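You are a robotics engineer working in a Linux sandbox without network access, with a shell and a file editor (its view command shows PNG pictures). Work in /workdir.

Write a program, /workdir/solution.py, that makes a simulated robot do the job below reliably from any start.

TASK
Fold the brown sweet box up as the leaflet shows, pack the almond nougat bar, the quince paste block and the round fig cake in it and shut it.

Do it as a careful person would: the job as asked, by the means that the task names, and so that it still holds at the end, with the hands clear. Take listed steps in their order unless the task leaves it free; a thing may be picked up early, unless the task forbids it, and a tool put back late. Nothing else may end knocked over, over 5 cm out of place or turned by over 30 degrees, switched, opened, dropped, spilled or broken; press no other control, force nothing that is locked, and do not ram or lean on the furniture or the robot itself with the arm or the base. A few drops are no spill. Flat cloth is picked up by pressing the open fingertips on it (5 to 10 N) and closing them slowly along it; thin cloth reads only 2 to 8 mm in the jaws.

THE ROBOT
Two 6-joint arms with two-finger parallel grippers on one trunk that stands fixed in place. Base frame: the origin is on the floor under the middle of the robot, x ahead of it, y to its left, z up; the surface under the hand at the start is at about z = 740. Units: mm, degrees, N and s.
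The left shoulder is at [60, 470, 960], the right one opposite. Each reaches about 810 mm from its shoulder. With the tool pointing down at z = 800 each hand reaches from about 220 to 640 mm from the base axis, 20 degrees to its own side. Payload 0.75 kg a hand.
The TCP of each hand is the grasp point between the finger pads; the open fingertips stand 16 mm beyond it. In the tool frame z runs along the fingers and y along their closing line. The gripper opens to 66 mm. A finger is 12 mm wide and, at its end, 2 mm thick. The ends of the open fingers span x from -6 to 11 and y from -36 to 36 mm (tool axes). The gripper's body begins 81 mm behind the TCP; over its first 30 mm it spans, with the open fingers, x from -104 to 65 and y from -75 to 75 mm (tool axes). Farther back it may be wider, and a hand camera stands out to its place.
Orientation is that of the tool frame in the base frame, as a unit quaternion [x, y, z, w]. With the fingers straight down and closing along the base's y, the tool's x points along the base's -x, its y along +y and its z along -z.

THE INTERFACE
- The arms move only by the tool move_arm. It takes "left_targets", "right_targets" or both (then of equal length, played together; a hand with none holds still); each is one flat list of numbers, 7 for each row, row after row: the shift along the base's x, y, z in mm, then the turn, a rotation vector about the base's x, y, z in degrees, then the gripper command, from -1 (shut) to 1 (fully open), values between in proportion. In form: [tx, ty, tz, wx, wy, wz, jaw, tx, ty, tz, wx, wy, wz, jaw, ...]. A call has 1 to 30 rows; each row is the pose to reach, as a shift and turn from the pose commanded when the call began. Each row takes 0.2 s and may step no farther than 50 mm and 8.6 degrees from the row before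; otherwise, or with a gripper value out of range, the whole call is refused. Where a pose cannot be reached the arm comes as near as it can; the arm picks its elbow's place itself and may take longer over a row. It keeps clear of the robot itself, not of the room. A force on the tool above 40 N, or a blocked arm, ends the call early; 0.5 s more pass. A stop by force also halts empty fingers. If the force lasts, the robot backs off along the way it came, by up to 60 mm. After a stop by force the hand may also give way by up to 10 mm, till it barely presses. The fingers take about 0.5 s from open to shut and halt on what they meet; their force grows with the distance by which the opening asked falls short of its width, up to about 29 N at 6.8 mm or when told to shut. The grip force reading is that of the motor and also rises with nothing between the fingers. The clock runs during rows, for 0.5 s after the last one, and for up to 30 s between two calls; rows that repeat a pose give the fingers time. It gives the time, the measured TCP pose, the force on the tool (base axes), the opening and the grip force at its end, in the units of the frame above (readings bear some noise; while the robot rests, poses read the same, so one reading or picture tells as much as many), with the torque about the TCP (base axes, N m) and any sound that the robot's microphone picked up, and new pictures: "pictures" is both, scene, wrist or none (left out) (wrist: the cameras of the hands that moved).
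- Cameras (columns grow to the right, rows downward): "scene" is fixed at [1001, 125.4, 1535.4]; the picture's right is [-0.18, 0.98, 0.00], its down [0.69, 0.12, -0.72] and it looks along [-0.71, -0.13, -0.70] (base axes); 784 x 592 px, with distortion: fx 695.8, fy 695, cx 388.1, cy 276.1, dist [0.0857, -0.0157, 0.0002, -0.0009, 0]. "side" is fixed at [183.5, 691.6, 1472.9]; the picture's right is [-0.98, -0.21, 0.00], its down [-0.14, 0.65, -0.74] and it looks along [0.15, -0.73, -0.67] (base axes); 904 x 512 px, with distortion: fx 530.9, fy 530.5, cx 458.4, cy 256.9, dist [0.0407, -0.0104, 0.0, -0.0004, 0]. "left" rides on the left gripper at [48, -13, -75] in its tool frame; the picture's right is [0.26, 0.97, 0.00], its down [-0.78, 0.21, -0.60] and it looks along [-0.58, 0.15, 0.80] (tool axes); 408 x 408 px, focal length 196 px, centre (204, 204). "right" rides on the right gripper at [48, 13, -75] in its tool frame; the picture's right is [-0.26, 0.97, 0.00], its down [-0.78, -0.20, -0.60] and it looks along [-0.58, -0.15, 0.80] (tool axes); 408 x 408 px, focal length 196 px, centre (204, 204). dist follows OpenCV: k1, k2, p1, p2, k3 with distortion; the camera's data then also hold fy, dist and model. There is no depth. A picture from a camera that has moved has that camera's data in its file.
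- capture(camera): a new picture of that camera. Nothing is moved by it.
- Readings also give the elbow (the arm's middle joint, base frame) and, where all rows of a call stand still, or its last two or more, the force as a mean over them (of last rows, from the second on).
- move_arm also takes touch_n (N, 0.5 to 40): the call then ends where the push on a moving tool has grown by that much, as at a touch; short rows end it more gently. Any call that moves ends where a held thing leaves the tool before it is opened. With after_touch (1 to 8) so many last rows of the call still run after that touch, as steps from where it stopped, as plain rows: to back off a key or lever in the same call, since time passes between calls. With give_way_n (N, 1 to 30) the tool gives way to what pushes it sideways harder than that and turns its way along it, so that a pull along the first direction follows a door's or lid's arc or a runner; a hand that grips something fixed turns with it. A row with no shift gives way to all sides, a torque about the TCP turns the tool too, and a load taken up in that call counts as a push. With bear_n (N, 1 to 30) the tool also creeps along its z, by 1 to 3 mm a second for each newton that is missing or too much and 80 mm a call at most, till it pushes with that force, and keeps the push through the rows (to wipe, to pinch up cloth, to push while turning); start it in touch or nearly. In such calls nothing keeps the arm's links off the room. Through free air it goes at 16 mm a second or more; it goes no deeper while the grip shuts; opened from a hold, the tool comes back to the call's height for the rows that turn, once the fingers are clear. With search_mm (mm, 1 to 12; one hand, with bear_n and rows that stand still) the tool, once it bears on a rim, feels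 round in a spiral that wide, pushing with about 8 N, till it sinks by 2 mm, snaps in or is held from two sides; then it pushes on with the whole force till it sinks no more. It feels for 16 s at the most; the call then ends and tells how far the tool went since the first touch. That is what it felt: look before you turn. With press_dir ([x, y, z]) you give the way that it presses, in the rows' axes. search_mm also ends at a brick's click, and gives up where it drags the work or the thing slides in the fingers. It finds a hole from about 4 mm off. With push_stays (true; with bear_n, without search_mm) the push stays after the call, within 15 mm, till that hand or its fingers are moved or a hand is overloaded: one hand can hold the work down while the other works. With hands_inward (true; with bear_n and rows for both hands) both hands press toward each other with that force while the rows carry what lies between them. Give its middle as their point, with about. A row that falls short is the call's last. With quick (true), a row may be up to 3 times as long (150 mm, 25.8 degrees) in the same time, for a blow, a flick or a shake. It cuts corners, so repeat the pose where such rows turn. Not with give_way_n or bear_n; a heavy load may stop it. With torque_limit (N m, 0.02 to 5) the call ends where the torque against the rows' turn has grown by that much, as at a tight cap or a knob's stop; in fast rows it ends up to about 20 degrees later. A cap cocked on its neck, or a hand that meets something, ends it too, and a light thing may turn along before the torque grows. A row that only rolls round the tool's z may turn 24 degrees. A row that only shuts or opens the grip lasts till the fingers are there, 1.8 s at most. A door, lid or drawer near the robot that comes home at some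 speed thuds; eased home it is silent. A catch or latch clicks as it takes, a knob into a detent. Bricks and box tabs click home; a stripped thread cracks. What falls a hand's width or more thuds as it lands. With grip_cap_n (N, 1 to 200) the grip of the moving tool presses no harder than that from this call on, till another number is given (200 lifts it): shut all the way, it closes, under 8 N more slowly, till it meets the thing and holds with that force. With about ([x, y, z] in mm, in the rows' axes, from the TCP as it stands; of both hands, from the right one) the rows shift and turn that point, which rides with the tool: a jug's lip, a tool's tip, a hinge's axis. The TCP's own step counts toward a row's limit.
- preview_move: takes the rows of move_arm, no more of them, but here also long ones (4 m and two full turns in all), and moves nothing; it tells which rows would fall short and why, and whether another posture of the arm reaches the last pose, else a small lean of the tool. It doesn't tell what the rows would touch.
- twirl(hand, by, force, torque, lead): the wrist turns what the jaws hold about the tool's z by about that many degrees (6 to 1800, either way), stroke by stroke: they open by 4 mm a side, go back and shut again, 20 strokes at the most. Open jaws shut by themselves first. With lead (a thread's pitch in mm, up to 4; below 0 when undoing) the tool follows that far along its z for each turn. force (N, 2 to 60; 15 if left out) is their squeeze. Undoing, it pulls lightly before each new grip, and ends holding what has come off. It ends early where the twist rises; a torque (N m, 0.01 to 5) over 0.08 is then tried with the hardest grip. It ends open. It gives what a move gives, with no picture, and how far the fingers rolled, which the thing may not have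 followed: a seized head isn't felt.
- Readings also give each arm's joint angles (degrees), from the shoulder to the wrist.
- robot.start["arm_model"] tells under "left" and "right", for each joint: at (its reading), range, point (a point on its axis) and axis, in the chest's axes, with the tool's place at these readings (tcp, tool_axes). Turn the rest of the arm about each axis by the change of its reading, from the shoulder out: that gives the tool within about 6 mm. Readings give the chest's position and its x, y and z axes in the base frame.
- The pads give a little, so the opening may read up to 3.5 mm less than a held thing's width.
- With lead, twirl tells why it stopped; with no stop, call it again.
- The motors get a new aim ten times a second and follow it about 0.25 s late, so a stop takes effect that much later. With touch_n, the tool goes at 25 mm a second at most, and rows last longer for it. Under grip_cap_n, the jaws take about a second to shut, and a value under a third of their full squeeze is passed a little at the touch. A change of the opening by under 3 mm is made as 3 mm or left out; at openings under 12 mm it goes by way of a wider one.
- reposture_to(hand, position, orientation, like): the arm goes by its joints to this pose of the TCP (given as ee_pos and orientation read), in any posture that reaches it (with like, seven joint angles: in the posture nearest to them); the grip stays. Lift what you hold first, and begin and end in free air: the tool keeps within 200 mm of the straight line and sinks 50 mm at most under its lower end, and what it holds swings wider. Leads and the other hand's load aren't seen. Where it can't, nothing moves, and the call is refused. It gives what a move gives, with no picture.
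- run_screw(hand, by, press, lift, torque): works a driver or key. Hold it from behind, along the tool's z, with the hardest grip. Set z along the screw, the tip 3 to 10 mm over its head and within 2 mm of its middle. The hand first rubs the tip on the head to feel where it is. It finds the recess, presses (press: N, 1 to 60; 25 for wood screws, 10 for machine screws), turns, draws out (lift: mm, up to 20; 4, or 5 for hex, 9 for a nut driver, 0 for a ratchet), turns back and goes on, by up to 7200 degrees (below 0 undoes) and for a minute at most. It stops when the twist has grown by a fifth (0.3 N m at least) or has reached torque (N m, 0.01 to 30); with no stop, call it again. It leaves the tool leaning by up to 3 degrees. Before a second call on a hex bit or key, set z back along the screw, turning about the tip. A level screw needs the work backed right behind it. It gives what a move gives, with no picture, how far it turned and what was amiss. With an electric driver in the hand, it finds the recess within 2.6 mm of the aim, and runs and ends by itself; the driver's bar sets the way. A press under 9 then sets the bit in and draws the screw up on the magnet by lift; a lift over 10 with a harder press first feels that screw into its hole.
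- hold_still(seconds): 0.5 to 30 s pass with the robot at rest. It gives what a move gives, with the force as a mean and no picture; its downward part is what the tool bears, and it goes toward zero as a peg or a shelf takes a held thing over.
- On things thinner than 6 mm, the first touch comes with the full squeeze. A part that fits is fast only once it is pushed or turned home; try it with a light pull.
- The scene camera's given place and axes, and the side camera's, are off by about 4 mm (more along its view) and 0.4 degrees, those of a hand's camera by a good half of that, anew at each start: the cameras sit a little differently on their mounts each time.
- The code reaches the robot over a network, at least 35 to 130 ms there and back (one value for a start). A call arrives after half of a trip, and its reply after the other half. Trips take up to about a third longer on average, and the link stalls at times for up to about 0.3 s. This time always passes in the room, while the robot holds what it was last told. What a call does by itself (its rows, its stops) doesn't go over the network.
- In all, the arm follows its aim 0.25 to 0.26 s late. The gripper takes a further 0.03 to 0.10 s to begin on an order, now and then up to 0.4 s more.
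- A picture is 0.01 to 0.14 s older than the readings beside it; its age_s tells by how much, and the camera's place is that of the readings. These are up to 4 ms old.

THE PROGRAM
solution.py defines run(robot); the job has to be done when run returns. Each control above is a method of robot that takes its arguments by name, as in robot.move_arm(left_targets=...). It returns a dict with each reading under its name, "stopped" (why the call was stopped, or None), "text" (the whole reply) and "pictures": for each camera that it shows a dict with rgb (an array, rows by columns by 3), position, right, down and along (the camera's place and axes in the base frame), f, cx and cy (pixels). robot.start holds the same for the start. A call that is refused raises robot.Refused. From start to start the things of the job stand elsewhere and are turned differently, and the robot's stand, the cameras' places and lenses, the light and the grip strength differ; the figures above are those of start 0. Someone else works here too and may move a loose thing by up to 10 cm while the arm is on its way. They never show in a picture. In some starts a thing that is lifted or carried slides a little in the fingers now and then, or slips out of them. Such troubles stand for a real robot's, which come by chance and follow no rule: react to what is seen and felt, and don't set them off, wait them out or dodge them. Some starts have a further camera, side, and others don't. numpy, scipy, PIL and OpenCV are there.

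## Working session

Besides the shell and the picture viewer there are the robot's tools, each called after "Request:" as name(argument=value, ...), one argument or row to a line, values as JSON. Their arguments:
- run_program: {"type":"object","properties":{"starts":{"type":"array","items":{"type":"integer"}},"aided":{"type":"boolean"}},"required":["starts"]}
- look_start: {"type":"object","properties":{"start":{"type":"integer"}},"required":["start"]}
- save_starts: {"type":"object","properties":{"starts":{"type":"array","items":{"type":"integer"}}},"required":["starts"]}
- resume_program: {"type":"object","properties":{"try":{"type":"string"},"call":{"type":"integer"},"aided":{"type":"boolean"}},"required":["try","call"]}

Start 0 reads:
time_s: 0.0
left_ee_pos: [345.8, 66.2, 978.3]
left_orientation: [0.003, 1.0, 0.011, -0.006]
left_ft_force: [0.3, -0.9, 0.5]
left_ft_torque: [-0.02, -0.02, 0.02]
left_grip_width: 65.9
left_finger_force: 0.1
left_joint angles: [54.7, 29.6, 0.0, 62.9, -0.1, 88.9, 54.4]
left_elbow: [175.9, 306.9, 1190.9]
right_ee_pos: [350.9, -359.5, 1032.7]
right_orientation: [-0.001, 1.0, -0.002, -0.009]
right_ft_force: [-0.8, 0.0, 0.2]
right_ft_torque: [0.0, 0.02, 0.04]
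right_grip_width: 65.9
right_finger_force: 0.0
right_joint angles: [20.7, -8.1, 0.0, 104.4, 0.1, 84.7, 20.5]
right_elbow: [76.1, -464.2, 1264.9]
chest position: [0.0, 0.2, 959.9]
chest axes: [[1.0, 0.0, 0.0], [0.0, 1.0, 0.0], [0.0, 0.0, 1.0]]
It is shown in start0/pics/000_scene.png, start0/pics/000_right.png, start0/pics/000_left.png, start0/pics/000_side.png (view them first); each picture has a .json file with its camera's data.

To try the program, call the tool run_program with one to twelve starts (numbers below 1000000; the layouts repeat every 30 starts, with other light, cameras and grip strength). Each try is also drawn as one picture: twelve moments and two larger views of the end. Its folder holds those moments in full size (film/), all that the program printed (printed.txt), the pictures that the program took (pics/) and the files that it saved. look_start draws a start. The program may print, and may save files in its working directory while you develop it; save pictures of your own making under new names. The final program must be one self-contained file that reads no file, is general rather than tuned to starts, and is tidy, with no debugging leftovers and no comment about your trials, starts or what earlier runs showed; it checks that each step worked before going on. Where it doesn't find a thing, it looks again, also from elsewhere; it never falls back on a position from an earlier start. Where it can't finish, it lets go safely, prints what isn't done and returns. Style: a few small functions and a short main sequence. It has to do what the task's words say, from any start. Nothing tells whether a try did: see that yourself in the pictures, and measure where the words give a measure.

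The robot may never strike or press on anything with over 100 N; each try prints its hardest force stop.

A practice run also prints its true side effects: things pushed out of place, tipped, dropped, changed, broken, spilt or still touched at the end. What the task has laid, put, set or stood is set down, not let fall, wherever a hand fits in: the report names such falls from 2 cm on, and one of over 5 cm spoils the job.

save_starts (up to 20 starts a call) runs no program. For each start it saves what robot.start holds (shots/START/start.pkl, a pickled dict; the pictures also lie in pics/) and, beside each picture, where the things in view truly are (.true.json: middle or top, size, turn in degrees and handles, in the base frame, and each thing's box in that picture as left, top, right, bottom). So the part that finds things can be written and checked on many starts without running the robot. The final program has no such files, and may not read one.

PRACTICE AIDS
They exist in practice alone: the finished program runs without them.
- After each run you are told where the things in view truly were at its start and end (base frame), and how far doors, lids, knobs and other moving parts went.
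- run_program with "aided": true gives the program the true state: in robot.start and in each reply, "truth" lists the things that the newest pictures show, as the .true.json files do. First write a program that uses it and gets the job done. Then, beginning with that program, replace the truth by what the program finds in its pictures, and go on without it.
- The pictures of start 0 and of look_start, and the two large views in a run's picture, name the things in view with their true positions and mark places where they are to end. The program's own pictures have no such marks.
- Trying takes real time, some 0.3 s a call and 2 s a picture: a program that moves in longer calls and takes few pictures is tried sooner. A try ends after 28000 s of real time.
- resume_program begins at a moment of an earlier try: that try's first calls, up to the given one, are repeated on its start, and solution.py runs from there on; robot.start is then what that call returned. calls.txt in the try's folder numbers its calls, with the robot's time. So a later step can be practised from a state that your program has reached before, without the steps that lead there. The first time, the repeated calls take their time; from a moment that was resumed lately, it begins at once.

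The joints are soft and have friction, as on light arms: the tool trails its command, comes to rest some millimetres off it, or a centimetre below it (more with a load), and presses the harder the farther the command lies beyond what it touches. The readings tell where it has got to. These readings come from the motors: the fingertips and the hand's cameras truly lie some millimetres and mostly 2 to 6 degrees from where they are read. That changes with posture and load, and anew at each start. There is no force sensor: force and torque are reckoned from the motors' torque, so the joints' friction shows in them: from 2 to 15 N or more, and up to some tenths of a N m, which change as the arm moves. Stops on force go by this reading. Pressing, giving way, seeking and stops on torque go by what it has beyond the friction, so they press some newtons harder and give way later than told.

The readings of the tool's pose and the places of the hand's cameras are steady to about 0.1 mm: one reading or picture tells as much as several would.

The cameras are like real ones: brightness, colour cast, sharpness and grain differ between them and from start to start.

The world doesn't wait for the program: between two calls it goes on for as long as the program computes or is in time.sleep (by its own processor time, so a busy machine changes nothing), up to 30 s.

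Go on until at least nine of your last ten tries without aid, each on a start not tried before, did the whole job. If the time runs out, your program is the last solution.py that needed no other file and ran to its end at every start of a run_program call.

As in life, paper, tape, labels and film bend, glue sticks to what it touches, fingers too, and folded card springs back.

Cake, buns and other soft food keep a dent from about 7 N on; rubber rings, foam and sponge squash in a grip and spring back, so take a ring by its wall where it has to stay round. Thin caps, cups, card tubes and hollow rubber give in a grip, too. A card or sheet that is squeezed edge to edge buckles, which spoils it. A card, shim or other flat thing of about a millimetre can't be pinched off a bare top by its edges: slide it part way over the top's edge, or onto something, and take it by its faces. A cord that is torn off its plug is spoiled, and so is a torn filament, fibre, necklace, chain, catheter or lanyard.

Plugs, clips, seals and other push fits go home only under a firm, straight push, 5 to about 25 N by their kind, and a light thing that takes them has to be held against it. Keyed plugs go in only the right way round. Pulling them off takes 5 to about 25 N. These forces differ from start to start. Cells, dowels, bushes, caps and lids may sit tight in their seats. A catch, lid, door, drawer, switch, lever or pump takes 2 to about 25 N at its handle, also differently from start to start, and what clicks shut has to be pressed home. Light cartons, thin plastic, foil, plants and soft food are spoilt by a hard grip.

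```bash
cd /workdir; ls -laR . | head -60; nproc; free -g; python3 -V; python3 -c "import cv2, numpy, scipy; print(cv2.__version__, numpy.__version__, scipy.__version__)"
```

```text
.:
total 16
drwxr-xr-x  4 agent agent 4096 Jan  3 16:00 .
drwxr-xr-x 22 root  root  4096 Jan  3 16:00 ..
drwxr-xr-x  2 agent agent 4096 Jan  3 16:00 pics
drwxr-xr-x  3 agent agent 4096 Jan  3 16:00 start0

./pics:
total 8
drwxr-xr-x 2 agent agent 4096 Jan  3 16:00 .
drwxr-xr-x 4 agent agent 4096 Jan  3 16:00 ..

./start0:
total 12
drwxr-xr-x 3 agent agent 4096 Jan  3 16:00 .
drwxr-xr-x 4 agent agent 4096 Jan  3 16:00 ..
drwxr-xr-x 2 agent agent 4096 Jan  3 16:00 pics

./start0/pics:
total 1892
drwxr-xr-x 2 agent agent   4096 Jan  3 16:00 .
drwxr-xr-x 3 agent agent   4096 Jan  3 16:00 ..
-rw-r--r-- 1 agent agent    195 Jan  1  1970 000_left.json
-rw-r--r-- 1 agent agent 288340 Jan  1  1970 000_left.png
-rw-r--r-- 1 agent agent    198 Jan  1  1970 000_right.json
-rw-r--r-- 1 agent agent 310504 Jan  1  1970 000_right.png
-rw-r--r-- 1 agent agent    275 Jan  1  1970 000_scene.json
-rw-r--r-- 1 agent agent 628673 Jan  1  1970 000_scene.png
-rw-r--r-- 1 agent agent    271 Jan  1  1970 000_side.json
-rw-r--r-- 1 agent agent 676445 Jan  1  1970 000_side.png
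2
               total        used        free      shared  buff/cache   available
Mem:               3           0           3           0           0           3
Swap:              0           0           0
Python 3.13.15
4.12.0 2.3.5 1.16.1
```

View /workdir/start0/pics/000_scene.png

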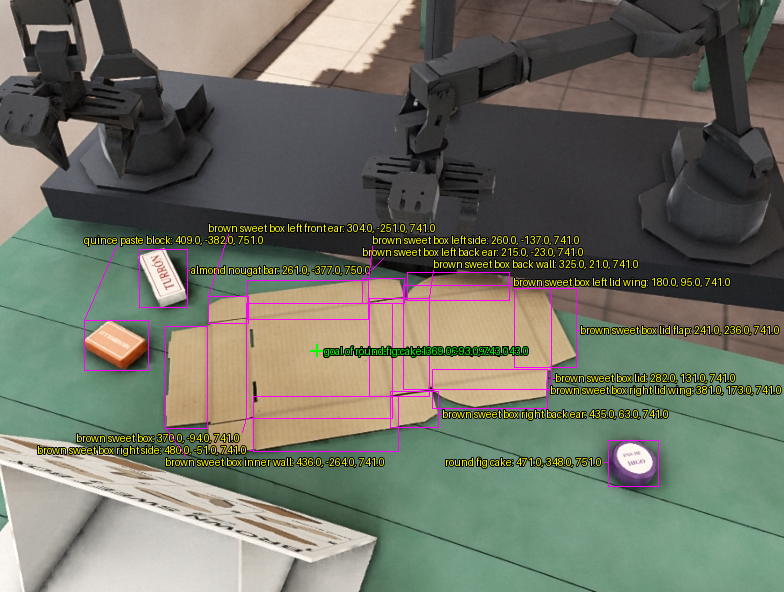

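View /workdir/start0/pics/000_side.png

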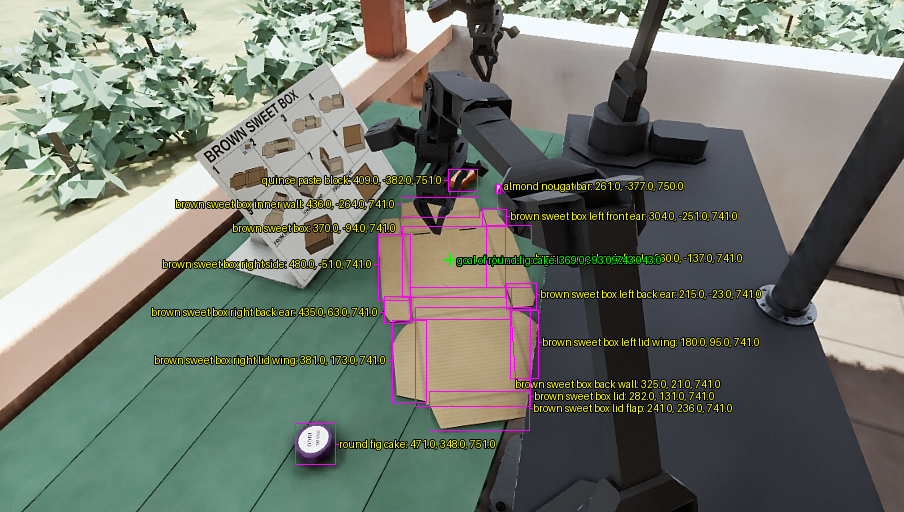

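View /workdir/start0/pics/000_left.png

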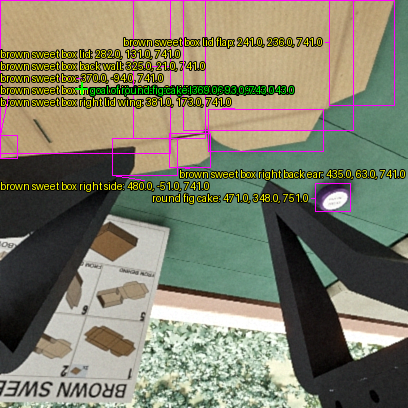

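View /workdir/start0/pics/000_right.png

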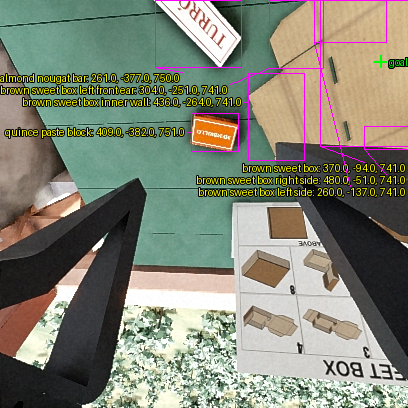

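Request:
save_starts(
  starts=[0,1,2,3,4,5,6,7,8,9,10,11,12,13,14,15,16,17,18,19],
)

```text
shots/0: start.pkl, pics/000_scene.true.json, pics/000_right.true.json, pics/000_left.true.json, pics/000_side.true.json
shots/1: start.pkl, pics/000_scene.true.json, pics/000_right.true.json, pics/000_left.true.json, pics/000_side.true.json
shots/2: start.pkl, pics/000_scene.true.json, pics/000_right.true.json, pics/000_left.true.json, pics/000_side.true.json
shots/3: start.pkl, pics/000_scene.true.json, pics/000_right.true.json, pics/000_left.true.json, pics/000_side.true.json
shots/4: start.pkl, pics/000_scene.true.json, pics/000_right.true.json, pics/000_left.true.json, pics/000_side.true.json
shots/5: start.pkl, pics/000_scene.true.json, pics/000_right.true.json, pics/000_left.true.json, pics/000_side.true.json
shots/6: start.pkl, pics/000_scene.true.json, pics/000_right.true.json, pics/000_left.true.json, pics/000_side.true.json
shots/7: start.pkl, pics/000_scene.true.json, pics/000_right.true.json, pics/000_left.true.json, pics/000_side.true.json
shots/8: start.pkl, pics/000_scene.true.json, pics/000_right.true.json, pics/000_left.true.json, pics/000_side.true.json
shots/9: start.pkl, pics/000_scene.true.json, pics/000_right.true.json, pics/000_left.true.json, pics/000_side.true.json
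shots/10: start.pkl, pics/000_scene.true.json, pics/000_right.true.json, pics/000_left.true.json, pics/000_side.true.json
shots/11: start.pkl, pics/000_scene.true.json, pics/000_right.true.json, pics/000_left.true.json, pics/000_side.true.json
shots/12: start.pkl, pics/000_scene.true.json, pics/000_right.true.json, pics/000_left.true.json, pics/000_side.true.json
shots/13: start.pkl, pics/000_scene.true.json, pics/000_right.true.json, pics/000_left.true.json, pics/000_side.true.json
shots/14: start.pkl, pics/000_scene.true.json, pics/000_right.true.json, pics/000_left.true.json, pics/000_side.true.json
shots/15: start.pkl, pics/000_scene.true.json, pics/000_right.true.json, pics/000_left.true.json, pics/000_side.true.json
shots/16: start.pkl, pics/000_scene.true.json, pics/000_right.true.json, pics/000_left.true.json, pics/000_side.true.json
shots/17: start.pkl, pics/000_scene.true.json, pics/000_right.true.json, pics/000_left.true.json, pics/000_side.true.json
shots/18: start.pkl, pics/000_scene.true.json, pics/000_right.true.json, pics/000_left.true.json, pics/000_side.true.json
shots/19: start.pkl, pics/000_scene.true.json, pics/000_right.true.json, pics/000_left.true.json, pics/000_side.true.json
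```

```bash
cd /workdir; cat start0/pics/*.json; ls shots shots/0 shots/0/pics
```

```text
{"position": [298.9, 52.0, 1053.5], "right": [-0.2514, 0.9676, 0.0243], "down": [0.7843, 0.1889, 0.5909], "along": [0.5671, 0.1677, -0.8064], "f": 196.4, "cx": 204.0, "cy": 204.0, "age_s": 0.037}{"position": [305.7, -346.4, 1108.1], "right": [0.2532, 0.9674, -0.0078], "down": [0.7869, -0.2012, 0.5834], "along": [0.5628, -0.1538, -0.8122], "f": 196.4, "cx": 204.0, "cy": 204.0, "age_s": 0.02}{"position": [1001.0, 125.4, 1535.4], "right": [-0.1765, 0.9843, 0.0], "down": [0.6862, 0.123, -0.7169], "along": [-0.7057, -0.1265, -0.6971], "f": 695.8, "cx": 388.1, "cy": 276.1, "fy": 695.0, "dist": [0.0857, -0.0157, 0.0002, -0.0009, 0], "model": "radial", "age_s": 0.014}{"position": [183.5, 691.6, 1472.9], "right": [-0.9781, -0.2082, 0.0], "down": [-0.139, 0.6531, -0.7444], "along": [0.155, -0.7281, -0.6677], "f": 530.9, "cx": 458.4, "cy": 256.9, "fy": 530.5, "dist": [0.0407, -0.0104, 0.0, -0.0004, 0], "model": "radial", "age_s": 0.037}shots:
0
1
10
11
12
13
14
15
16
17
18
19
2
3
4
5
6
7
8
9

shots/0:
pics
start.pkl

shots/0/pics:
000_left.json
000_left.png
000_left.true.json
000_right.json
000_right.png
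000_right.true.json
000_scene.json
000_scene.png
000_scene.true.json
000_side.json
000_side.png
000_side.true.json
```

```bash
cd /workdir; cat shots/0/pics/000_scene.true.json; python3 -c "
import pickle,pprint
s=pickle.load(open('shots/0/start.pkl','rb'))
for k,v in s.items():
    if k!='pictures': print(k, ':', v)
print({k:list(v) for k,v in s['pictures'].items()})
"
```

```text
{"time_s": 0.0, "things": [{"name": "brown sweet box", "centre": [370.0, -94.0, 741.0], "size": [183.0, 193.0, 3.0], "yaw": 21.0, "tilt": 0, "foot_top_z": [740.0, 743.0], "box": [246, 303, 392, 418]}, {"name": "almond nougat bar", "centre": [261.0, -377.0, 750.0], "size": [115.0, 42.0, 20.0], "yaw": -141.0, "tilt": 0, "foot_top_z": [740.0, 760.0], "box": [139, 249, 187, 307]}, {"name": "brown sweet box inside", "top": [369.0, -93.0, 743.0], "size": [156.0, 156.0], "yaw": 21.0}, {"name": "quince paste block", "centre": [409.0, -382.0, 751.0], "size": [75.0, 48.0, 22.0], "yaw": -111.0, "tilt": 0, "foot_top_z": [740.0, 762.0], "box": [84, 320, 148, 370]}, {"name": "round fig cake", "centre": [471.0, 348.0, 751.0], "size": [54.0, 54.0, 22.0], "yaw": 112.0, "tilt": 0, "foot_top_z": [740.0, 762.0], "box": [608, 440, 658, 486]}, {"name": "brown sweet box back wall", "centre": [325.0, 21.0, 741.0], "moves": "turns", "axis": [0.93, 0.36, 0.0], "pivot": [335.0, -4.0, 741.0], "now": -0.0, "shut_open": [90.0, 0.0], "box": [369, 298, 429, 396]}, {"name": "brown sweet box right back ear", "centre": [435.0, 63.0, 741.0], "handles": [[423.0, 82.0, 741.0]], "moves": "turns", "axis": [0.93, 0.36, 0.0], "pivot": [447.0, 36.0, 741.0], "now": 0.0, "shut_open": [90.0, 0.0], "box": [390, 391, 438, 427]}, {"name": "brown sweet box lid", "centre": [282.0, 131.0, 741.0], "moves": "turns", "axis": [0.93, 0.36, 0.0], "pivot":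 [315.0, 45.0, 741.0], "now": 0.0, "shut_open": [90.0, 0.0], "box": [403, 285, 551, 389]}, {"name": "brown sweet box right lid wing", "centre": [381.0, 173.0, 741.0], "handles": [[392.0, 190.0, 741.0]], "moves": "turns", "axis": [0.36, -0.93, 0.0], "pivot": [363.0, 162.0, 741.0], "now": 0.0, "shut_open": [90.0, 0.0], "box": [432, 369, 547, 408]}, {"name": "brown sweet box left back ear", "centre": [215.0, -23.0, 741.0], "handles": [[217.0, 2.0, 741.0]], "moves": "turns", "axis": [0.93, 0.36, 0.0], "pivot": [225.0, -50.0, 741.0], "now": 0.0, "shut_open": [90.0, 0.0], "box": [362, 278, 404, 303]}, {"name": "brown sweet box left lid wing", "centre": [180.0, 95.0, 741.0], "handles": [[161.0, 101.0, 741.0]], "moves": "turns", "axis": [-0.36, 0.93, 0.0], "pivot": [201.0, 99.0, 741.0], "now": 0.0, "shut_open": [90.0, 0.0], "box": [407, 272, 509, 300]}, {"name": "brown sweet box right side", "centre": [480.0, -51.0, 741.0], "moves": "turns", "axis": [0.36, -0.93, 0.0], "pivot": [455.0, -61.0, 741.0], "now": 0.0, "shut_open": [90.0, 0.0], "box": [253, 396, 398, 451]}, {"name": "brown sweet box lid flap", "centre": [241.0, 236.0, 741.0], "handles": [[236.0, 250.0, 741.0]], "moves": "turns", "axis": [0.93, 0.36, 0.0], "pivot": [249.0, 216.0, 741.0], "now": 0.0, "shut_open": [90.0, 0.0], "box": [514, 288, 576, 367]}, {"name": "brown sweet box left front ear", "centre": [304.0, -251.0, 741.0], "handles": [[322.0, -268.0, 741.0]], "moves": "turns", "axis": [-0.93, -0.36, 0.0], "pivot": [293.0, -224.0, 741.0], "now": -0.0, "shut_open": [90.0, 0.0], "box": [208, 296, 248, 323]}, {"name": "brown sweet box inner wall", "centre": [436.0, -264.0, 741.0], "handles": [[442.0, -281.0, 741.0]], "moves": "turns", "axis": [-0.93, -0.36, 0.0], "pivot": [426.0, -240.0, 741.0], "now": -0.0, "shut_open":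 [90.0, 0.0], "box": [165, 326, 207, 428]}, {"name": "brown sweet box left side", "centre": [260.0, -137.0, 741.0], "moves": "turns", "axis": [-0.36, 0.93, 0.0], "pivot": [284.0, -127.0, 741.0], "now": 0.0, "shut_open": [90.0, 0.0], "box": [247, 280, 368, 319]}]}stopped : None
text : time_s: 0.0
left_ee_pos: [345.8, 66.2, 978.3]
left_orientation: [0.003, 1.0, 0.011, -0.006]
left_ft_force: [0.3, -0.9, 0.5]
left_ft_torque: [-0.02, -0.02, 0.02]
left_grip_width: 65.9
left_finger_force: 0.1
left_joint angles: [54.7, 29.6, 0.0, 62.9, -0.1, 88.9, 54.4]
left_elbow: [175.9, 306.9, 1190.9]
right_ee_pos: [350.9, -359.5, 1032.7]
right_orientation: [-0.001, 1.0, -0.002, -0.009]
right_ft_force: [-0.8, 0.0, 0.2]
right_ft_torque: [0.0, 0.02, 0.04]
right_grip_width: 65.9
right_finger_force: 0.0
right_joint angles: [20.7, -8.1, 0.0, 104.4, 0.1, 84.7, 20.5]
right_elbow: [76.1, -464.2, 1264.9]
chest position: [0.0, 0.2, 959.9]
chest axes: [[1.0, 0.0, 0.0], [0.0, 1.0, 0.0], [0.0, 0.0, 1.0]]
time_s : 0.0
left_ee_pos : [345.8, 66.2, 978.3]
left_orientation : [0.003, 1.0, 0.011, -0.006]
left_ft_force : [0.3, -0.9, 0.5]
left_ft_torque : [-0.02, -0.02, 0.02]
left_grip_width : 65.9
left_finger_force : 0.1
left_joint angles : [54.7, 29.6, 0.0, 62.9, -0.1, 88.9, 54.4]
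left_elbow : [175.9, 306.9, 1190.9]
right_ee_pos : [350.9, -359.5, 1032.7]
right_orientation : [-0.001, 1.0, -0.002, -0.009]
right_ft_force : [-0.8, 0.0, 0.2]
right_ft_torque : [0.0, 0.02, 0.04]
right_grip_width : 65.9
right_finger_force : 0.0
right_joint angles : [20.7, -8.1, 0.0, 104.4, 0.1, 84.7, 20.5]
right_elbow : [76.1, -464.2, 1264.9]
chest position : [0.0, 0.2, 959.9]
chest axes : [[1.0, 0.0, 0.0], [0.0, 1.0, 0.0], [0.0, 0.0, 1.0]]
arm_model : {'left': {'at': [54.73, 29.62, 0.0, 62.91, -0.05, 88.89, 54.41], 'range': [[-175.0, 175.0], [-104.0, 70.0], [0.0, 0.0], [2.0, 178.0], [-175.0, 175.0], [-105.0, 126.0], [-175.0, 175.0]], 'point': [[60.0, 470.0, -48.0], [60.0, 470.0, 0.0], [60.0, 470.0, 0.0], [175.5, 306.7, 231.4], [290.9, 143.5, 222.5], [348.5, 62.0, 218.1], [347.1, 64.1, 113.4]], 'axis': [[0.0, 0.0, -1.0], [0.8165, 0.5774, 0.0], [0.0, 0.0, 0.0], [0.8165, 0.5774, 0.0], [-0.5768, 0.8157, 0.0442], [0.8165, 0.5773, 0.001], [0.0136, -0.0209, 0.9997]], 'slides': [False, False, False, False, False, False, False], 'tcp': [345.9, 66.1, 18.4], 'tool_axes': [[-0.9999, 0.0048, 0.0129], [0.005, 0.9998, 0.0208], [-0.0128, 0.0209, -0.9997]]}, 'right': {'at': [20.74, -8.11, 0.0, 104.44, 0.13, 84.71, 20.53], 'range': [[-175.0, 175.0], [-104.0, 70.0], [0.0, 0.0], [2.0, 178.0], [-175.0, 175.0], [-105.0, 126.0], [-175.0, 175.0]], 'point': [[60.0, -470.0, -48.1], [60.0, -470.0, 0.0], [60.0, -470.0, 0.0], [75.6, -464.1, 305.4], [261.5, -393.7, 283.3], [354.4, -358.5, 272.3], [352.5, -359.0, 167.6]], 'axis': [[0.0, 0.0, 1.0], [-0.3541, 0.9352, 0.0], [0.0, 0.0, 0.0], [-0.3541, 0.9352, 0.0], [0.9295, 0.352, -0.1104], [-0.3539, 0.9353, 0.0023], [-0.0179, -0.0043, -0.9998]], 'slides': [False, False, False, False, False, False, False], 'tcp': [350.9, -359.4, 72.6], 'tool_axes': [[-0.9998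, -0.0026, 0.0172], [-0.0027, 1.0, -0.0043], [-0.0171, -0.0043, -0.9998]]}}
{'scene': ['position', 'right', 'down', 'along', 'f', 'cx', 'cy', 'fy', 'dist', 'model', 'age_s', 'rgb'], 'right': ['position', 'right', 'down', 'along', 'f', 'cx', 'cy', 'age_s', 'rgb'], 'left': ['position', 'right', 'down', 'along', 'f', 'cx', 'cy', 'age_s', 'rgb'], 'side': ['position', 'right', 'down', 'along', 'f', 'cx', 'cy', 'fy', 'dist', 'model', 'age_s', 'rgb']}
```

Request:
save_starts(
  starts=[20,21,22,23,24,25,26,27,28,29],
)

```text
shots/20: start.pkl, pics/000_scene.true.json, pics/000_right.true.json, pics/000_left.true.json, pics/000_side.true.json
shots/21: start.pkl, pics/000_scene.true.json, pics/000_right.true.json, pics/000_left.true.json, pics/000_side.true.json
shots/22: start.pkl, pics/000_scene.true.json, pics/000_right.true.json, pics/000_left.true.json, pics/000_side.true.json
shots/23: start.pkl, pics/000_scene.true.json, pics/000_right.true.json, pics/000_left.true.json, pics/000_side.true.json
shots/24: start.pkl, pics/000_scene.true.json, pics/000_right.true.json, pics/000_left.true.json, pics/000_side.true.json
shots/25: start.pkl, pics/000_scene.true.json, pics/000_right.true.json, pics/000_left.true.json, pics/000_side.true.json
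shots/26: start.pkl, pics/000_scene.true.json, pics/000_right.true.json, pics/000_left.true.json, pics/000_side.true.json
shots/27: start.pkl, pics/000_scene.true.json, pics/000_right.true.json, pics/000_left.true.json, pics/000_side.true.json
shots/28: start.pkl, pics/000_scene.true.json, pics/000_right.true.json, pics/000_left.true.json, pics/000_side.true.json
shots/29: start.pkl, pics/000_scene.true.json, pics/000_right.true.json, pics/000_left.true.json, pics/000_side.true.json
```

```bash
cd /workdir; cat > mont.py <<'E'
import cv2, numpy as np, sys
def mont(files, out, cols=3, scale=1.0, labels=None):
    ims=[cv2.imread(f) if isinstance(f,str) else f for f in files]
    ims=[cv2.resize(i,None,fx=scale,fy=scale,interpolation=cv2.INTER_AREA if scale<1 else cv2.INTER_CUBIC) for i in ims]
    h=max(i.shape[0] for i in ims); w=max(i.shape[1] for i in ims)
    rows=(len(ims)+cols-1)//cols
    M=np.zeros((rows*h,cols*w,3),np.uint8)
    for k,i in enumerate(ims):
        y,x=(k//cols)*h,(k%cols)*w
        M[y:y+i.shape[0],x:x+i.shape[1]]=i
        if labels: cv2.putText(M,str(labels[k]),(x+4,y+16),0,0.55,(0,255,255),2)
    cv2.imwrite(out,M)
E
python3 -c "
from mont import *
mont([f'shots/{i}/pics/000_scene.png' for i in range(15)],'m1.png',4,0.6,list(range(15)))
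mont([f'shots/{i}/pics/000_scene.png' for i in range(15,30)],'m2.png',4,0.6,list(range(15,30)))
import json,pickle
for i in range(30):
    T={}
    for c in ['scene','side','left','right']:
        for t in json.load(open(f'shots/{i}/pics/000_{c}.true.json'))['things']: T[t['name']]=t
    s=pickle.load(open(f'shots/{i}/start.pkl','rb'))
    b=T['brown sweet box']
    print(i,b['centre'],b['size'],b['yaw'],[(n[:5],T[n]['centre'][:2],T[n]['size'],T[n]['yaw']) for n in T if 'box' not in n], s['pictures']['scene']['position'], s['arm_model']['left']['point'][1])
"
```

```text
0 [370.0, -94.0, 741.0] [183.0, 193.0, 3.0] 21.0 [('almon', [261.0, -377.0], [115.0, 42.0, 20.0], -141.0), ('quinc', [409.0, -382.0], [75.0, 48.0, 22.0], -111.0), ('round', [471.0, 348.0], [54.0, 54.0, 22.0], 112.0)] [1001.   125.4 1535.4] [60.0, 470.0, 0.0]
1 [349.0, -60.0, 741.0] [183.0, 193.0, 3.0] 33.0 [('almon', [299.0, -426.0], [115.0, 42.0, 20.0], -89.0), ('quinc', [528.0, -368.0], [75.0, 48.0, 22.0], -9.0), ('round', [339.0, 373.0], [54.0, 54.0, 22.0], -82.0)] [1098.1 -215.  1974.7] [60.0, 470.0, 0.0]
2 [344.0, -84.0, 741.0] [183.0, 193.0, 3.0] 18.0 [('almon', [308.0, -445.0], [115.0, 42.0, 20.0], -64.0), ('quinc', [460.0, -530.0], [75.0, 48.0, 22.0], -109.0), ('round', [426.0, 467.0], [54.0, 54.0, 22.0], 80.0)] [ 331.9  808.1 1532.9] [60.0, 470.0, 0.0]
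3 [395.0, -99.0, 741.0] [183.0, 193.0, 3.0] 28.0 [('almon', [228.0, -322.0], [115.0, 42.0, 20.0], 173.0), ('quinc', [313.0, -458.0], [75.0, 48.0, 22.0], 77.0), ('round', [386.0, 429.0], [54.0, 54.0, 22.0], -74.0)] [ 317.9  806.3 1443.3] [60.0, 470.0, 0.0]
4 [376.0, -193.0, 741.0] [183.0, 193.0, 3.0] -6.0 [('almon', [474.0, -477.0], [115.0, 42.0, 20.0], 130.0), ('quinc', [321.0, -458.0], [75.0, 48.0, 22.0], 140.0), ('round', [378.0, 326.0], [54.0, 54.0, 22.0], 179.0)] [-213.1  848.7 1665.7] [60.0, 470.0, 0.0]
5 [413.0, -74.0, 741.0] [183.0, 193.0, 3.0] 30.0 [('almon', [388.0, -320.0], [115.0, 42.0, 20.0], 37.0), ('quinc', [673.0, -253.0], [75.0, 48.0, 22.0], 159.0), ('round', [394.0, 382.0], [54.0, 54.0, 22.0], 34.0)] [ 993.   295.8 1511.6] [60.0, 470.0, 0.0]
6 [371.0, 5.0, 741.0] [183.0, 193.0, 3.0] 17.0 [('almon', [253.0, -414.0], [115.0, 42.0, 20.0], -140.0), ('quinc', [533.0, -410.0], [75.0, 48.0, 22.0], 126.0), ('round', [490.0, 460.0], [54.0, 54.0, 22.0], -57.0)] [ 109.7  845.1 1410.5] [60.0, 470.0, 0.0]
7 [342.0, -158.0, 741.0] [183.0, 193.0, 3.0] 9.0 [('almon', [503.0, -428.0], [115.0, 42.0, 20.0], 130.0), ('quinc', [390.0, -574.0], [75.0, 48.0, 22.0], -63.0), ('round', [659.0, 297.0], [54.0, 54.0, 22.0], 19.0)] [1092.6  -55.1 1625.5] [60.0, 470.0, 0.0]
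8 [446.0, -137.0, 741.0] [183.0, 193.0, 3.0] 31.0 [('almon', [509.0, -474.0], [115.0, 42.0, 20.0], -123.0), ('quinc', [764.0, -363.0], [75.0, 48.0, 22.0], -128.0), ('round', [430.0, 379.0], [54.0, 54.0, 22.0], -171.0)] [-470.1  637.2 2174.5] [60.0, 470.0, 0.0]
9 [445.0, 35.0, 741.0] [183.0, 193.0, 3.0] 155.0 [('almon', [319.0, -450.0], [115.0, 42.0, 20.0], 106.0), ('quinc', [468.0, -480.0], [75.0, 48.0, 22.0], -117.0), ('round', [516.0, 361.0], [54.0, 54.0, 22.0], -169.0)] [ 775.  -629.9 1574. ] [60.0, 470.0, 0.0]
10 [466.0, -164.0, 741.0] [183.0, 193.0, 3.0] 3.0 [('almon', [516.0, -417.0], [115.0, 42.0, 20.0], -2.0), ('quinc', [451.0, -516.0], [75.0, 48.0, 22.0], 177.0), ('round', [618.0, 276.0], [54.0, 54.0, 22.0], 117.0)] [ 148.2  964.2 1598.4] [60.0, 470.0, 0.0]
11 [433.0, -39.0, 741.0] [183.0, 193.0, 3.0] 29.0 [('almon', [421.0, -295.0], [115.0, 42.0, 20.0], 148.0), ('quinc', [658.0, -247.0], [75.0, 48.0, 22.0], 0.0), ('round', [476.0, 491.0], [54.0, 54.0, 22.0], -137.0)] [ 355.  -746.9 1404.4] [60.0, 470.0, 0.0]
12 [450.0, -44.0, 741.0] [183.0, 193.0, 3.0] 4.0 [('almon', [362.0, -454.0], [115.0, 42.0, 20.0], 88.0), ('quinc', [580.0, -291.0], [75.0, 48.0, 22.0], 45.0), ('round', [349.0, 408.0], [54.0, 54.0, 22.0], 70.0)] [-266.7  802.2 1734.5] [60.0, 470.0, 0.0]
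13 [416.0, -107.0, 741.0] [183.0, 193.0, 3.0] 4.0 [('almon', [281.0, -367.0], [115.0, 42.0, 20.0], 142.0), ('quinc', [426.0, -416.0], [75.0, 48.0, 22.0], 15.0), ('round', [516.0, 389.0], [54.0, 54.0, 22.0], -10.0)] [ 179.8  663.8 1546.8] [60.0, 470.0, 0.0]
14 [473.0, -37.0, 741.0] [183.0, 193.0, 3.0] 5.0 [('almon', [507.0, -387.0], [115.0, 42.0, 20.0], 5.0), ('quinc', [490.0, -277.0], [75.0, 48.0, 22.0], 175.0), ('round', [459.0, 424.0], [54.0, 54.0, 22.0], -123.0)] [-154.9 -548.3 1926.9] [60.0, 470.0, 0.0]
15 [432.0, -50.0, 741.0] [183.0, 193.0, 3.0] 25.0 [('almon', [422.0, -521.0], [115.0, 42.0, 20.0], 8.0), ('quinc', [643.0, -291.0], [75.0, 48.0, 22.0], 7.0), ('round', [301.0, 453.0], [54.0, 54.0, 22.0], 123.0)] [-319.5 -639.6 1418.1] [60.0, 470.0, 0.0]
16 [312.0, -122.0, 741.0] [183.0, 193.0, 3.0] 17.0 [('almon', [267.0, -412.0], [115.0, 42.0, 20.0], 131.0), ('quinc', [306.0, -543.0], [75.0, 48.0, 22.0], -88.0), ('round', [437.0, 283.0], [54.0, 54.0, 22.0], 31.0)] [ 879.1 -576.3 1507.1] [60.0, 470.0, 0.0]
17 [440.0, -121.0, 741.0] [183.0, 193.0, 3.0] -8.0 [('almon', [538.0, -438.0], [115.0, 42.0, 20.0], 111.0), ('quinc', [650.0, -253.0], [75.0, 48.0, 22.0], 44.0), ('round', [446.0, 367.0], [54.0, 54.0, 22.0], 61.0)] [-456.6  695.1 2141.7] [60.0, 470.0, 0.0]
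18 [427.0, -81.0, 741.0] [183.0, 193.0, 3.0] 4.0 [('almon', [337.0, -318.0], [115.0, 42.0, 20.0], 160.0), ('quinc', [574.0, -384.0], [75.0, 48.0, 22.0], 12.0), ('round', [483.0, 401.0], [54.0, 54.0, 22.0], 89.0)] [ 316.2  636.1 1604.8] [60.0, 470.0, 0.0]
19 [404.0, -196.0, 741.0] [183.0, 193.0, 3.0] -3.0 [('almon', [308.0, -535.0], [115.0, 42.0, 20.0], -124.0), ('quinc', [447.0, -585.0], [75.0, 48.0, 22.0], -19.0), ('round', [399.0, 275.0], [54.0, 54.0, 22.0], 48.0)] [-281.4  366.2 1389.3] [60.0, 470.0, 0.0]
20 [409.0, -35.0, 741.0] [183.0, 193.0, 3.0] 10.0 [('almon', [432.0, -392.0], [115.0, 42.0, 20.0], -83.0), ('quinc', [612.0, -188.0], [75.0, 48.0, 22.0], -129.0), ('round', [505.0, 531.0], [54.0, 54.0, 22.0], 71.0)] [ 223.  -799.1 1429.5] [60.0, 470.0, 0.0]
21 [418.0, -1.0, 741.0] [183.0, 193.0, 3.0] -4.0 [('almon', [517.0, -385.0], [115.0, 42.0, 20.0], -14.0), ('quinc', [371.0, -318.0], [75.0, 48.0, 22.0], 105.0), ('round', [506.0, 466.0], [54.0, 54.0, 22.0], -151.0)] [ 340.9 -668.8 1537.1] [60.0, 470.0, 0.0]
22 [434.0, -90.0, 741.0] [183.0, 193.0, 3.0] -10.0 [('almon', [310.0, -455.0], [115.0, 42.0, 20.0], 158.0), ('quinc', [544.0, -479.0], [75.0, 48.0, 22.0], 46.0), ('round', [650.0, 310.0], [54.0, 54.0, 22.0], -161.0)] [ 288.3  540.7 1658.9] [60.0, 470.0, 0.0]
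23 [438.0, -31.0, 741.0] [183.0, 193.0, 3.0] 22.0 [('almon', [489.0, -357.0], [115.0, 42.0, 20.0], 108.0), ('quinc', [618.0, -396.0], [75.0, 48.0, 22.0], -47.0), ('round', [546.0, 406.0], [54.0, 54.0, 22.0], -28.0)] [ 154.7 -770.5 1444.9] [60.0, 470.0, 0.0]
24 [420.0, -120.0, 741.0] [183.0, 193.0, 3.0] 16.0 [('almon', [293.0, -434.0], [115.0, 42.0, 20.0], -43.0), ('quinc', [531.0, -468.0], [75.0, 48.0, 22.0], -63.0), ('round', [497.0, 317.0], [54.0, 54.0, 22.0], -134.0)] [ -38.7  410.9 1653.4] [60.0, 470.0, 0.0]
25 [428.0, -77.0, 741.0] [183.0, 193.0, 3.0] 43.0 [('almon', [350.0, -329.0], [115.0, 42.0, 20.0], -170.0), ('quinc', [608.0, -306.0], [75.0, 48.0, 22.0], 27.0), ('round', [484.0, 477.0], [54.0, 54.0, 22.0], 124.0)] [-309.3  537.6 1944.8] [60.0, 470.0, 0.0]
26 [438.0, -44.0, 741.0] [183.0, 193.0, 3.0] -5.0 [('almon', [271.0, -452.0], [115.0, 42.0, 20.0], -89.0), ('quinc', [284.0, -319.0], [75.0, 48.0, 22.0], -121.0), ('round', [538.0, 402.0], [54.0, 54.0, 22.0], -118.0)] [ 299.5 1081.7 1624.6] [60.0, 470.0, 0.0]
27 [388.0, -78.0, 741.0] [183.0, 193.0, 3.0] 5.0 [('almon', [407.0, -415.0], [115.0, 42.0, 20.0], -141.0), ('quinc', [594.0, -286.0], [75.0, 48.0, 22.0], 46.0), ('round', [318.0, 377.0], [54.0, 54.0, 22.0], -48.0)] [ 836.2  342.2 1639.5] [60.0, 470.0, 0.0]
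28 [452.0, -27.0, 741.0] [183.0, 193.0, 3.0] 5.0 [('almon', [391.0, -394.0], [115.0, 42.0, 20.0], 144.0), ('quinc', [564.0, -326.0], [75.0, 48.0, 22.0], 147.0), ('round', [292.0, 396.0], [54.0, 54.0, 22.0], -116.0)] [ 353.  -817.6 1397. ] [60.0, 470.0, 0.0]
29 [391.0, -95.0, 741.0] [183.0, 193.0, 3.0] 30.0 [('almon', [660.0, -283.0], [115.0, 42.0, 20.0], 93.0), ('quinc', [381.0, -340.0], [75.0, 48.0, 22.0], 142.0), ('round', [481.0, 398.0], [54.0, 54.0, 22.0], -17.0)] [ 210.2 -712.7 1419.1] [60.0, 470.0, 0.0]
```

View /workdir/m1.png

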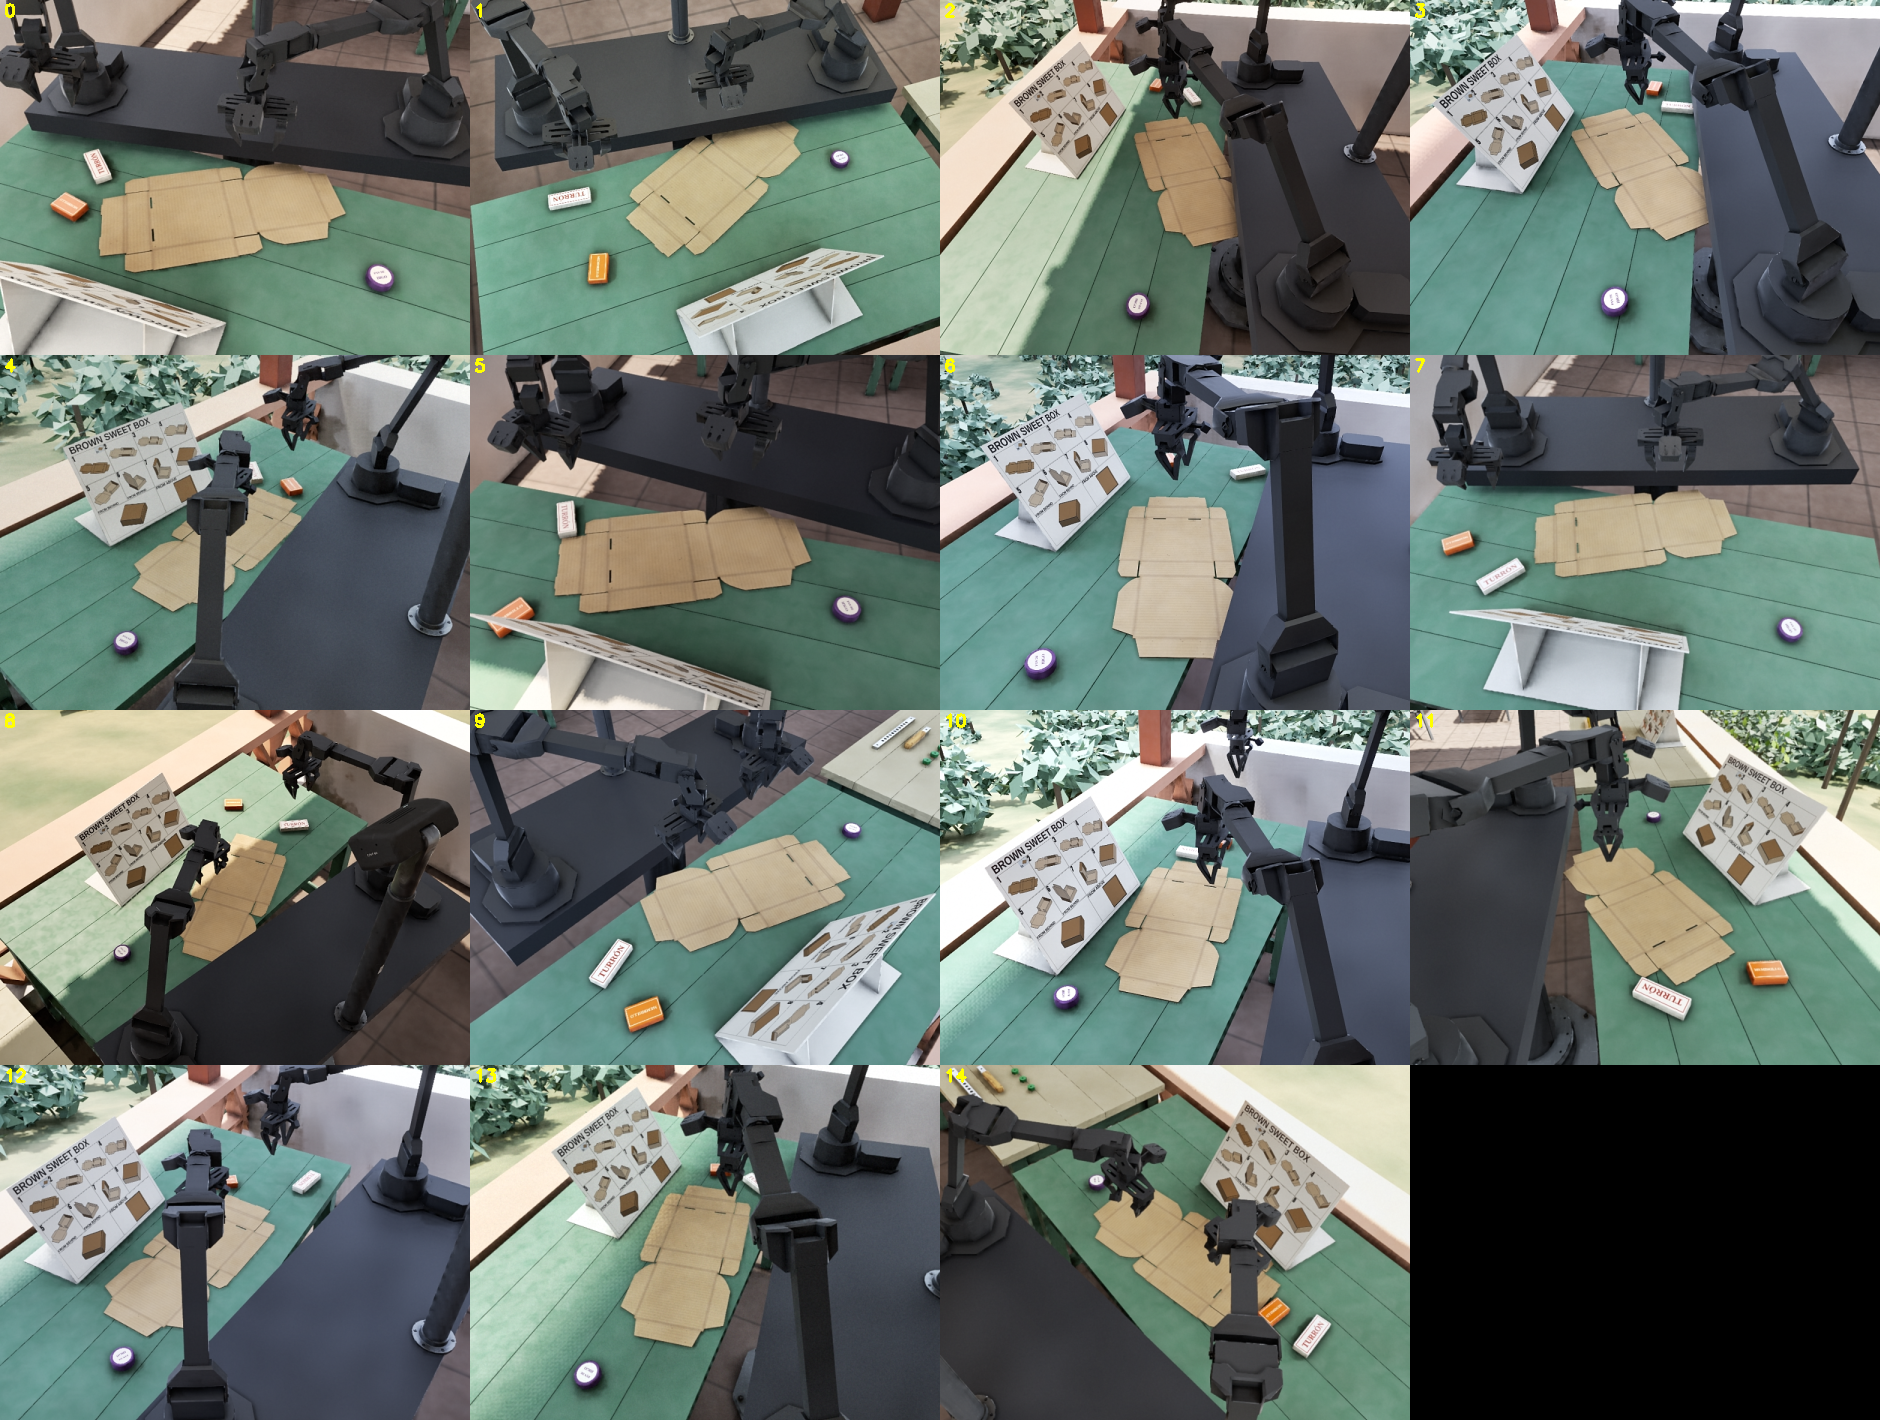

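View /workdir/m2.png

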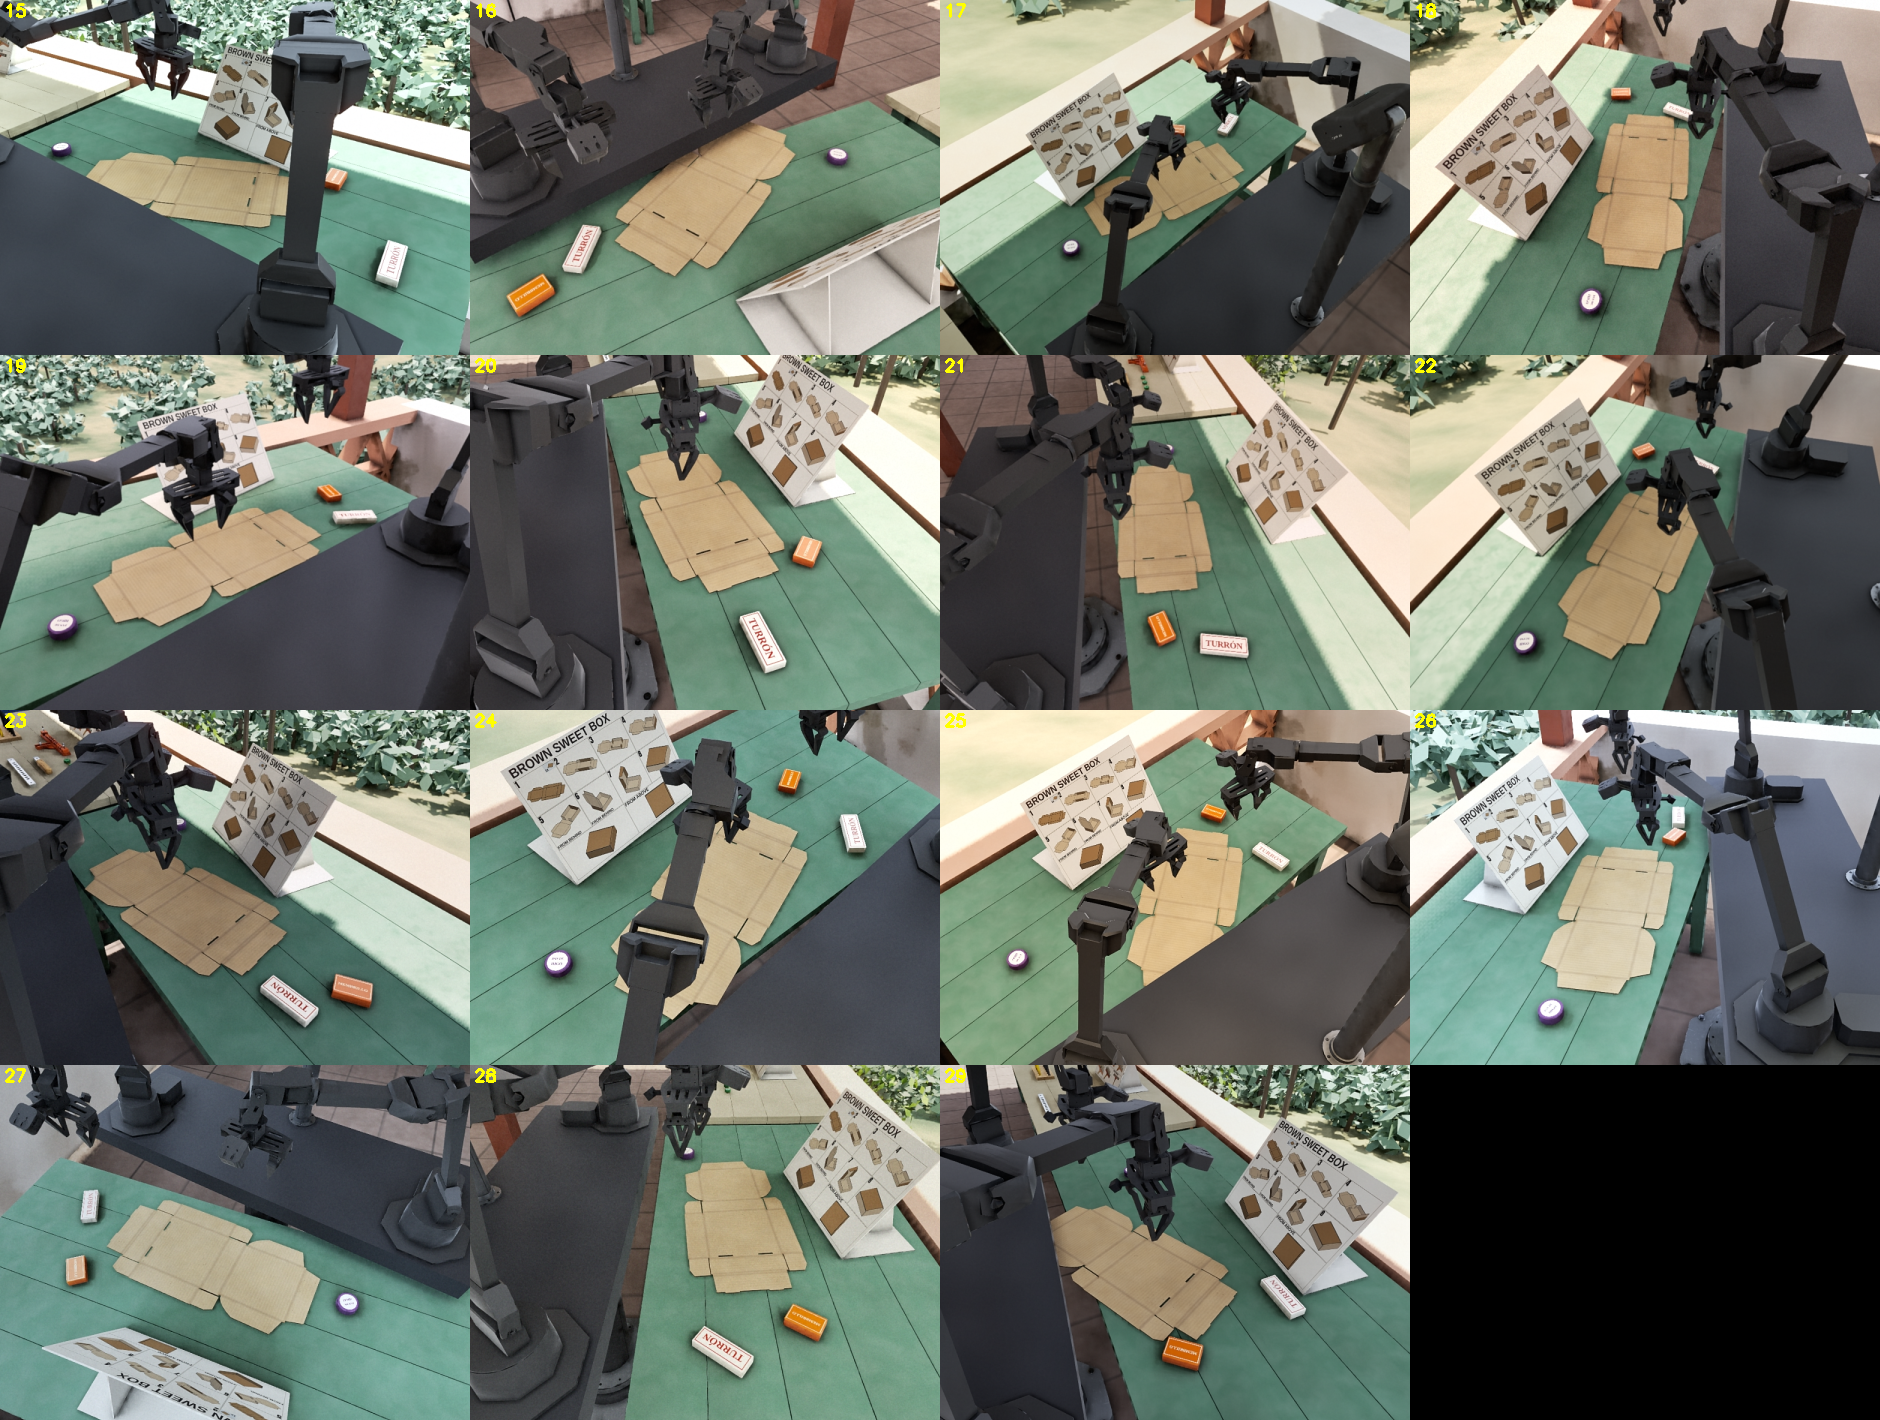

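```bash
cd /workdir; python3 -c "
import cv2
a=cv2.imread('shots/24/pics/000_scene.png')[0:300,30:420]
cv2.imwrite('l1.png',cv2.resize(a,None,fx=4,fy=4,interpolation=cv2.INTER_CUBIC))
from mont import *
mont([f'shots/{i}/pics/000_side.png' for i in range(12)],'m1.png',3,0.65,list(range(15)))
"
```

```text
(no output)
```

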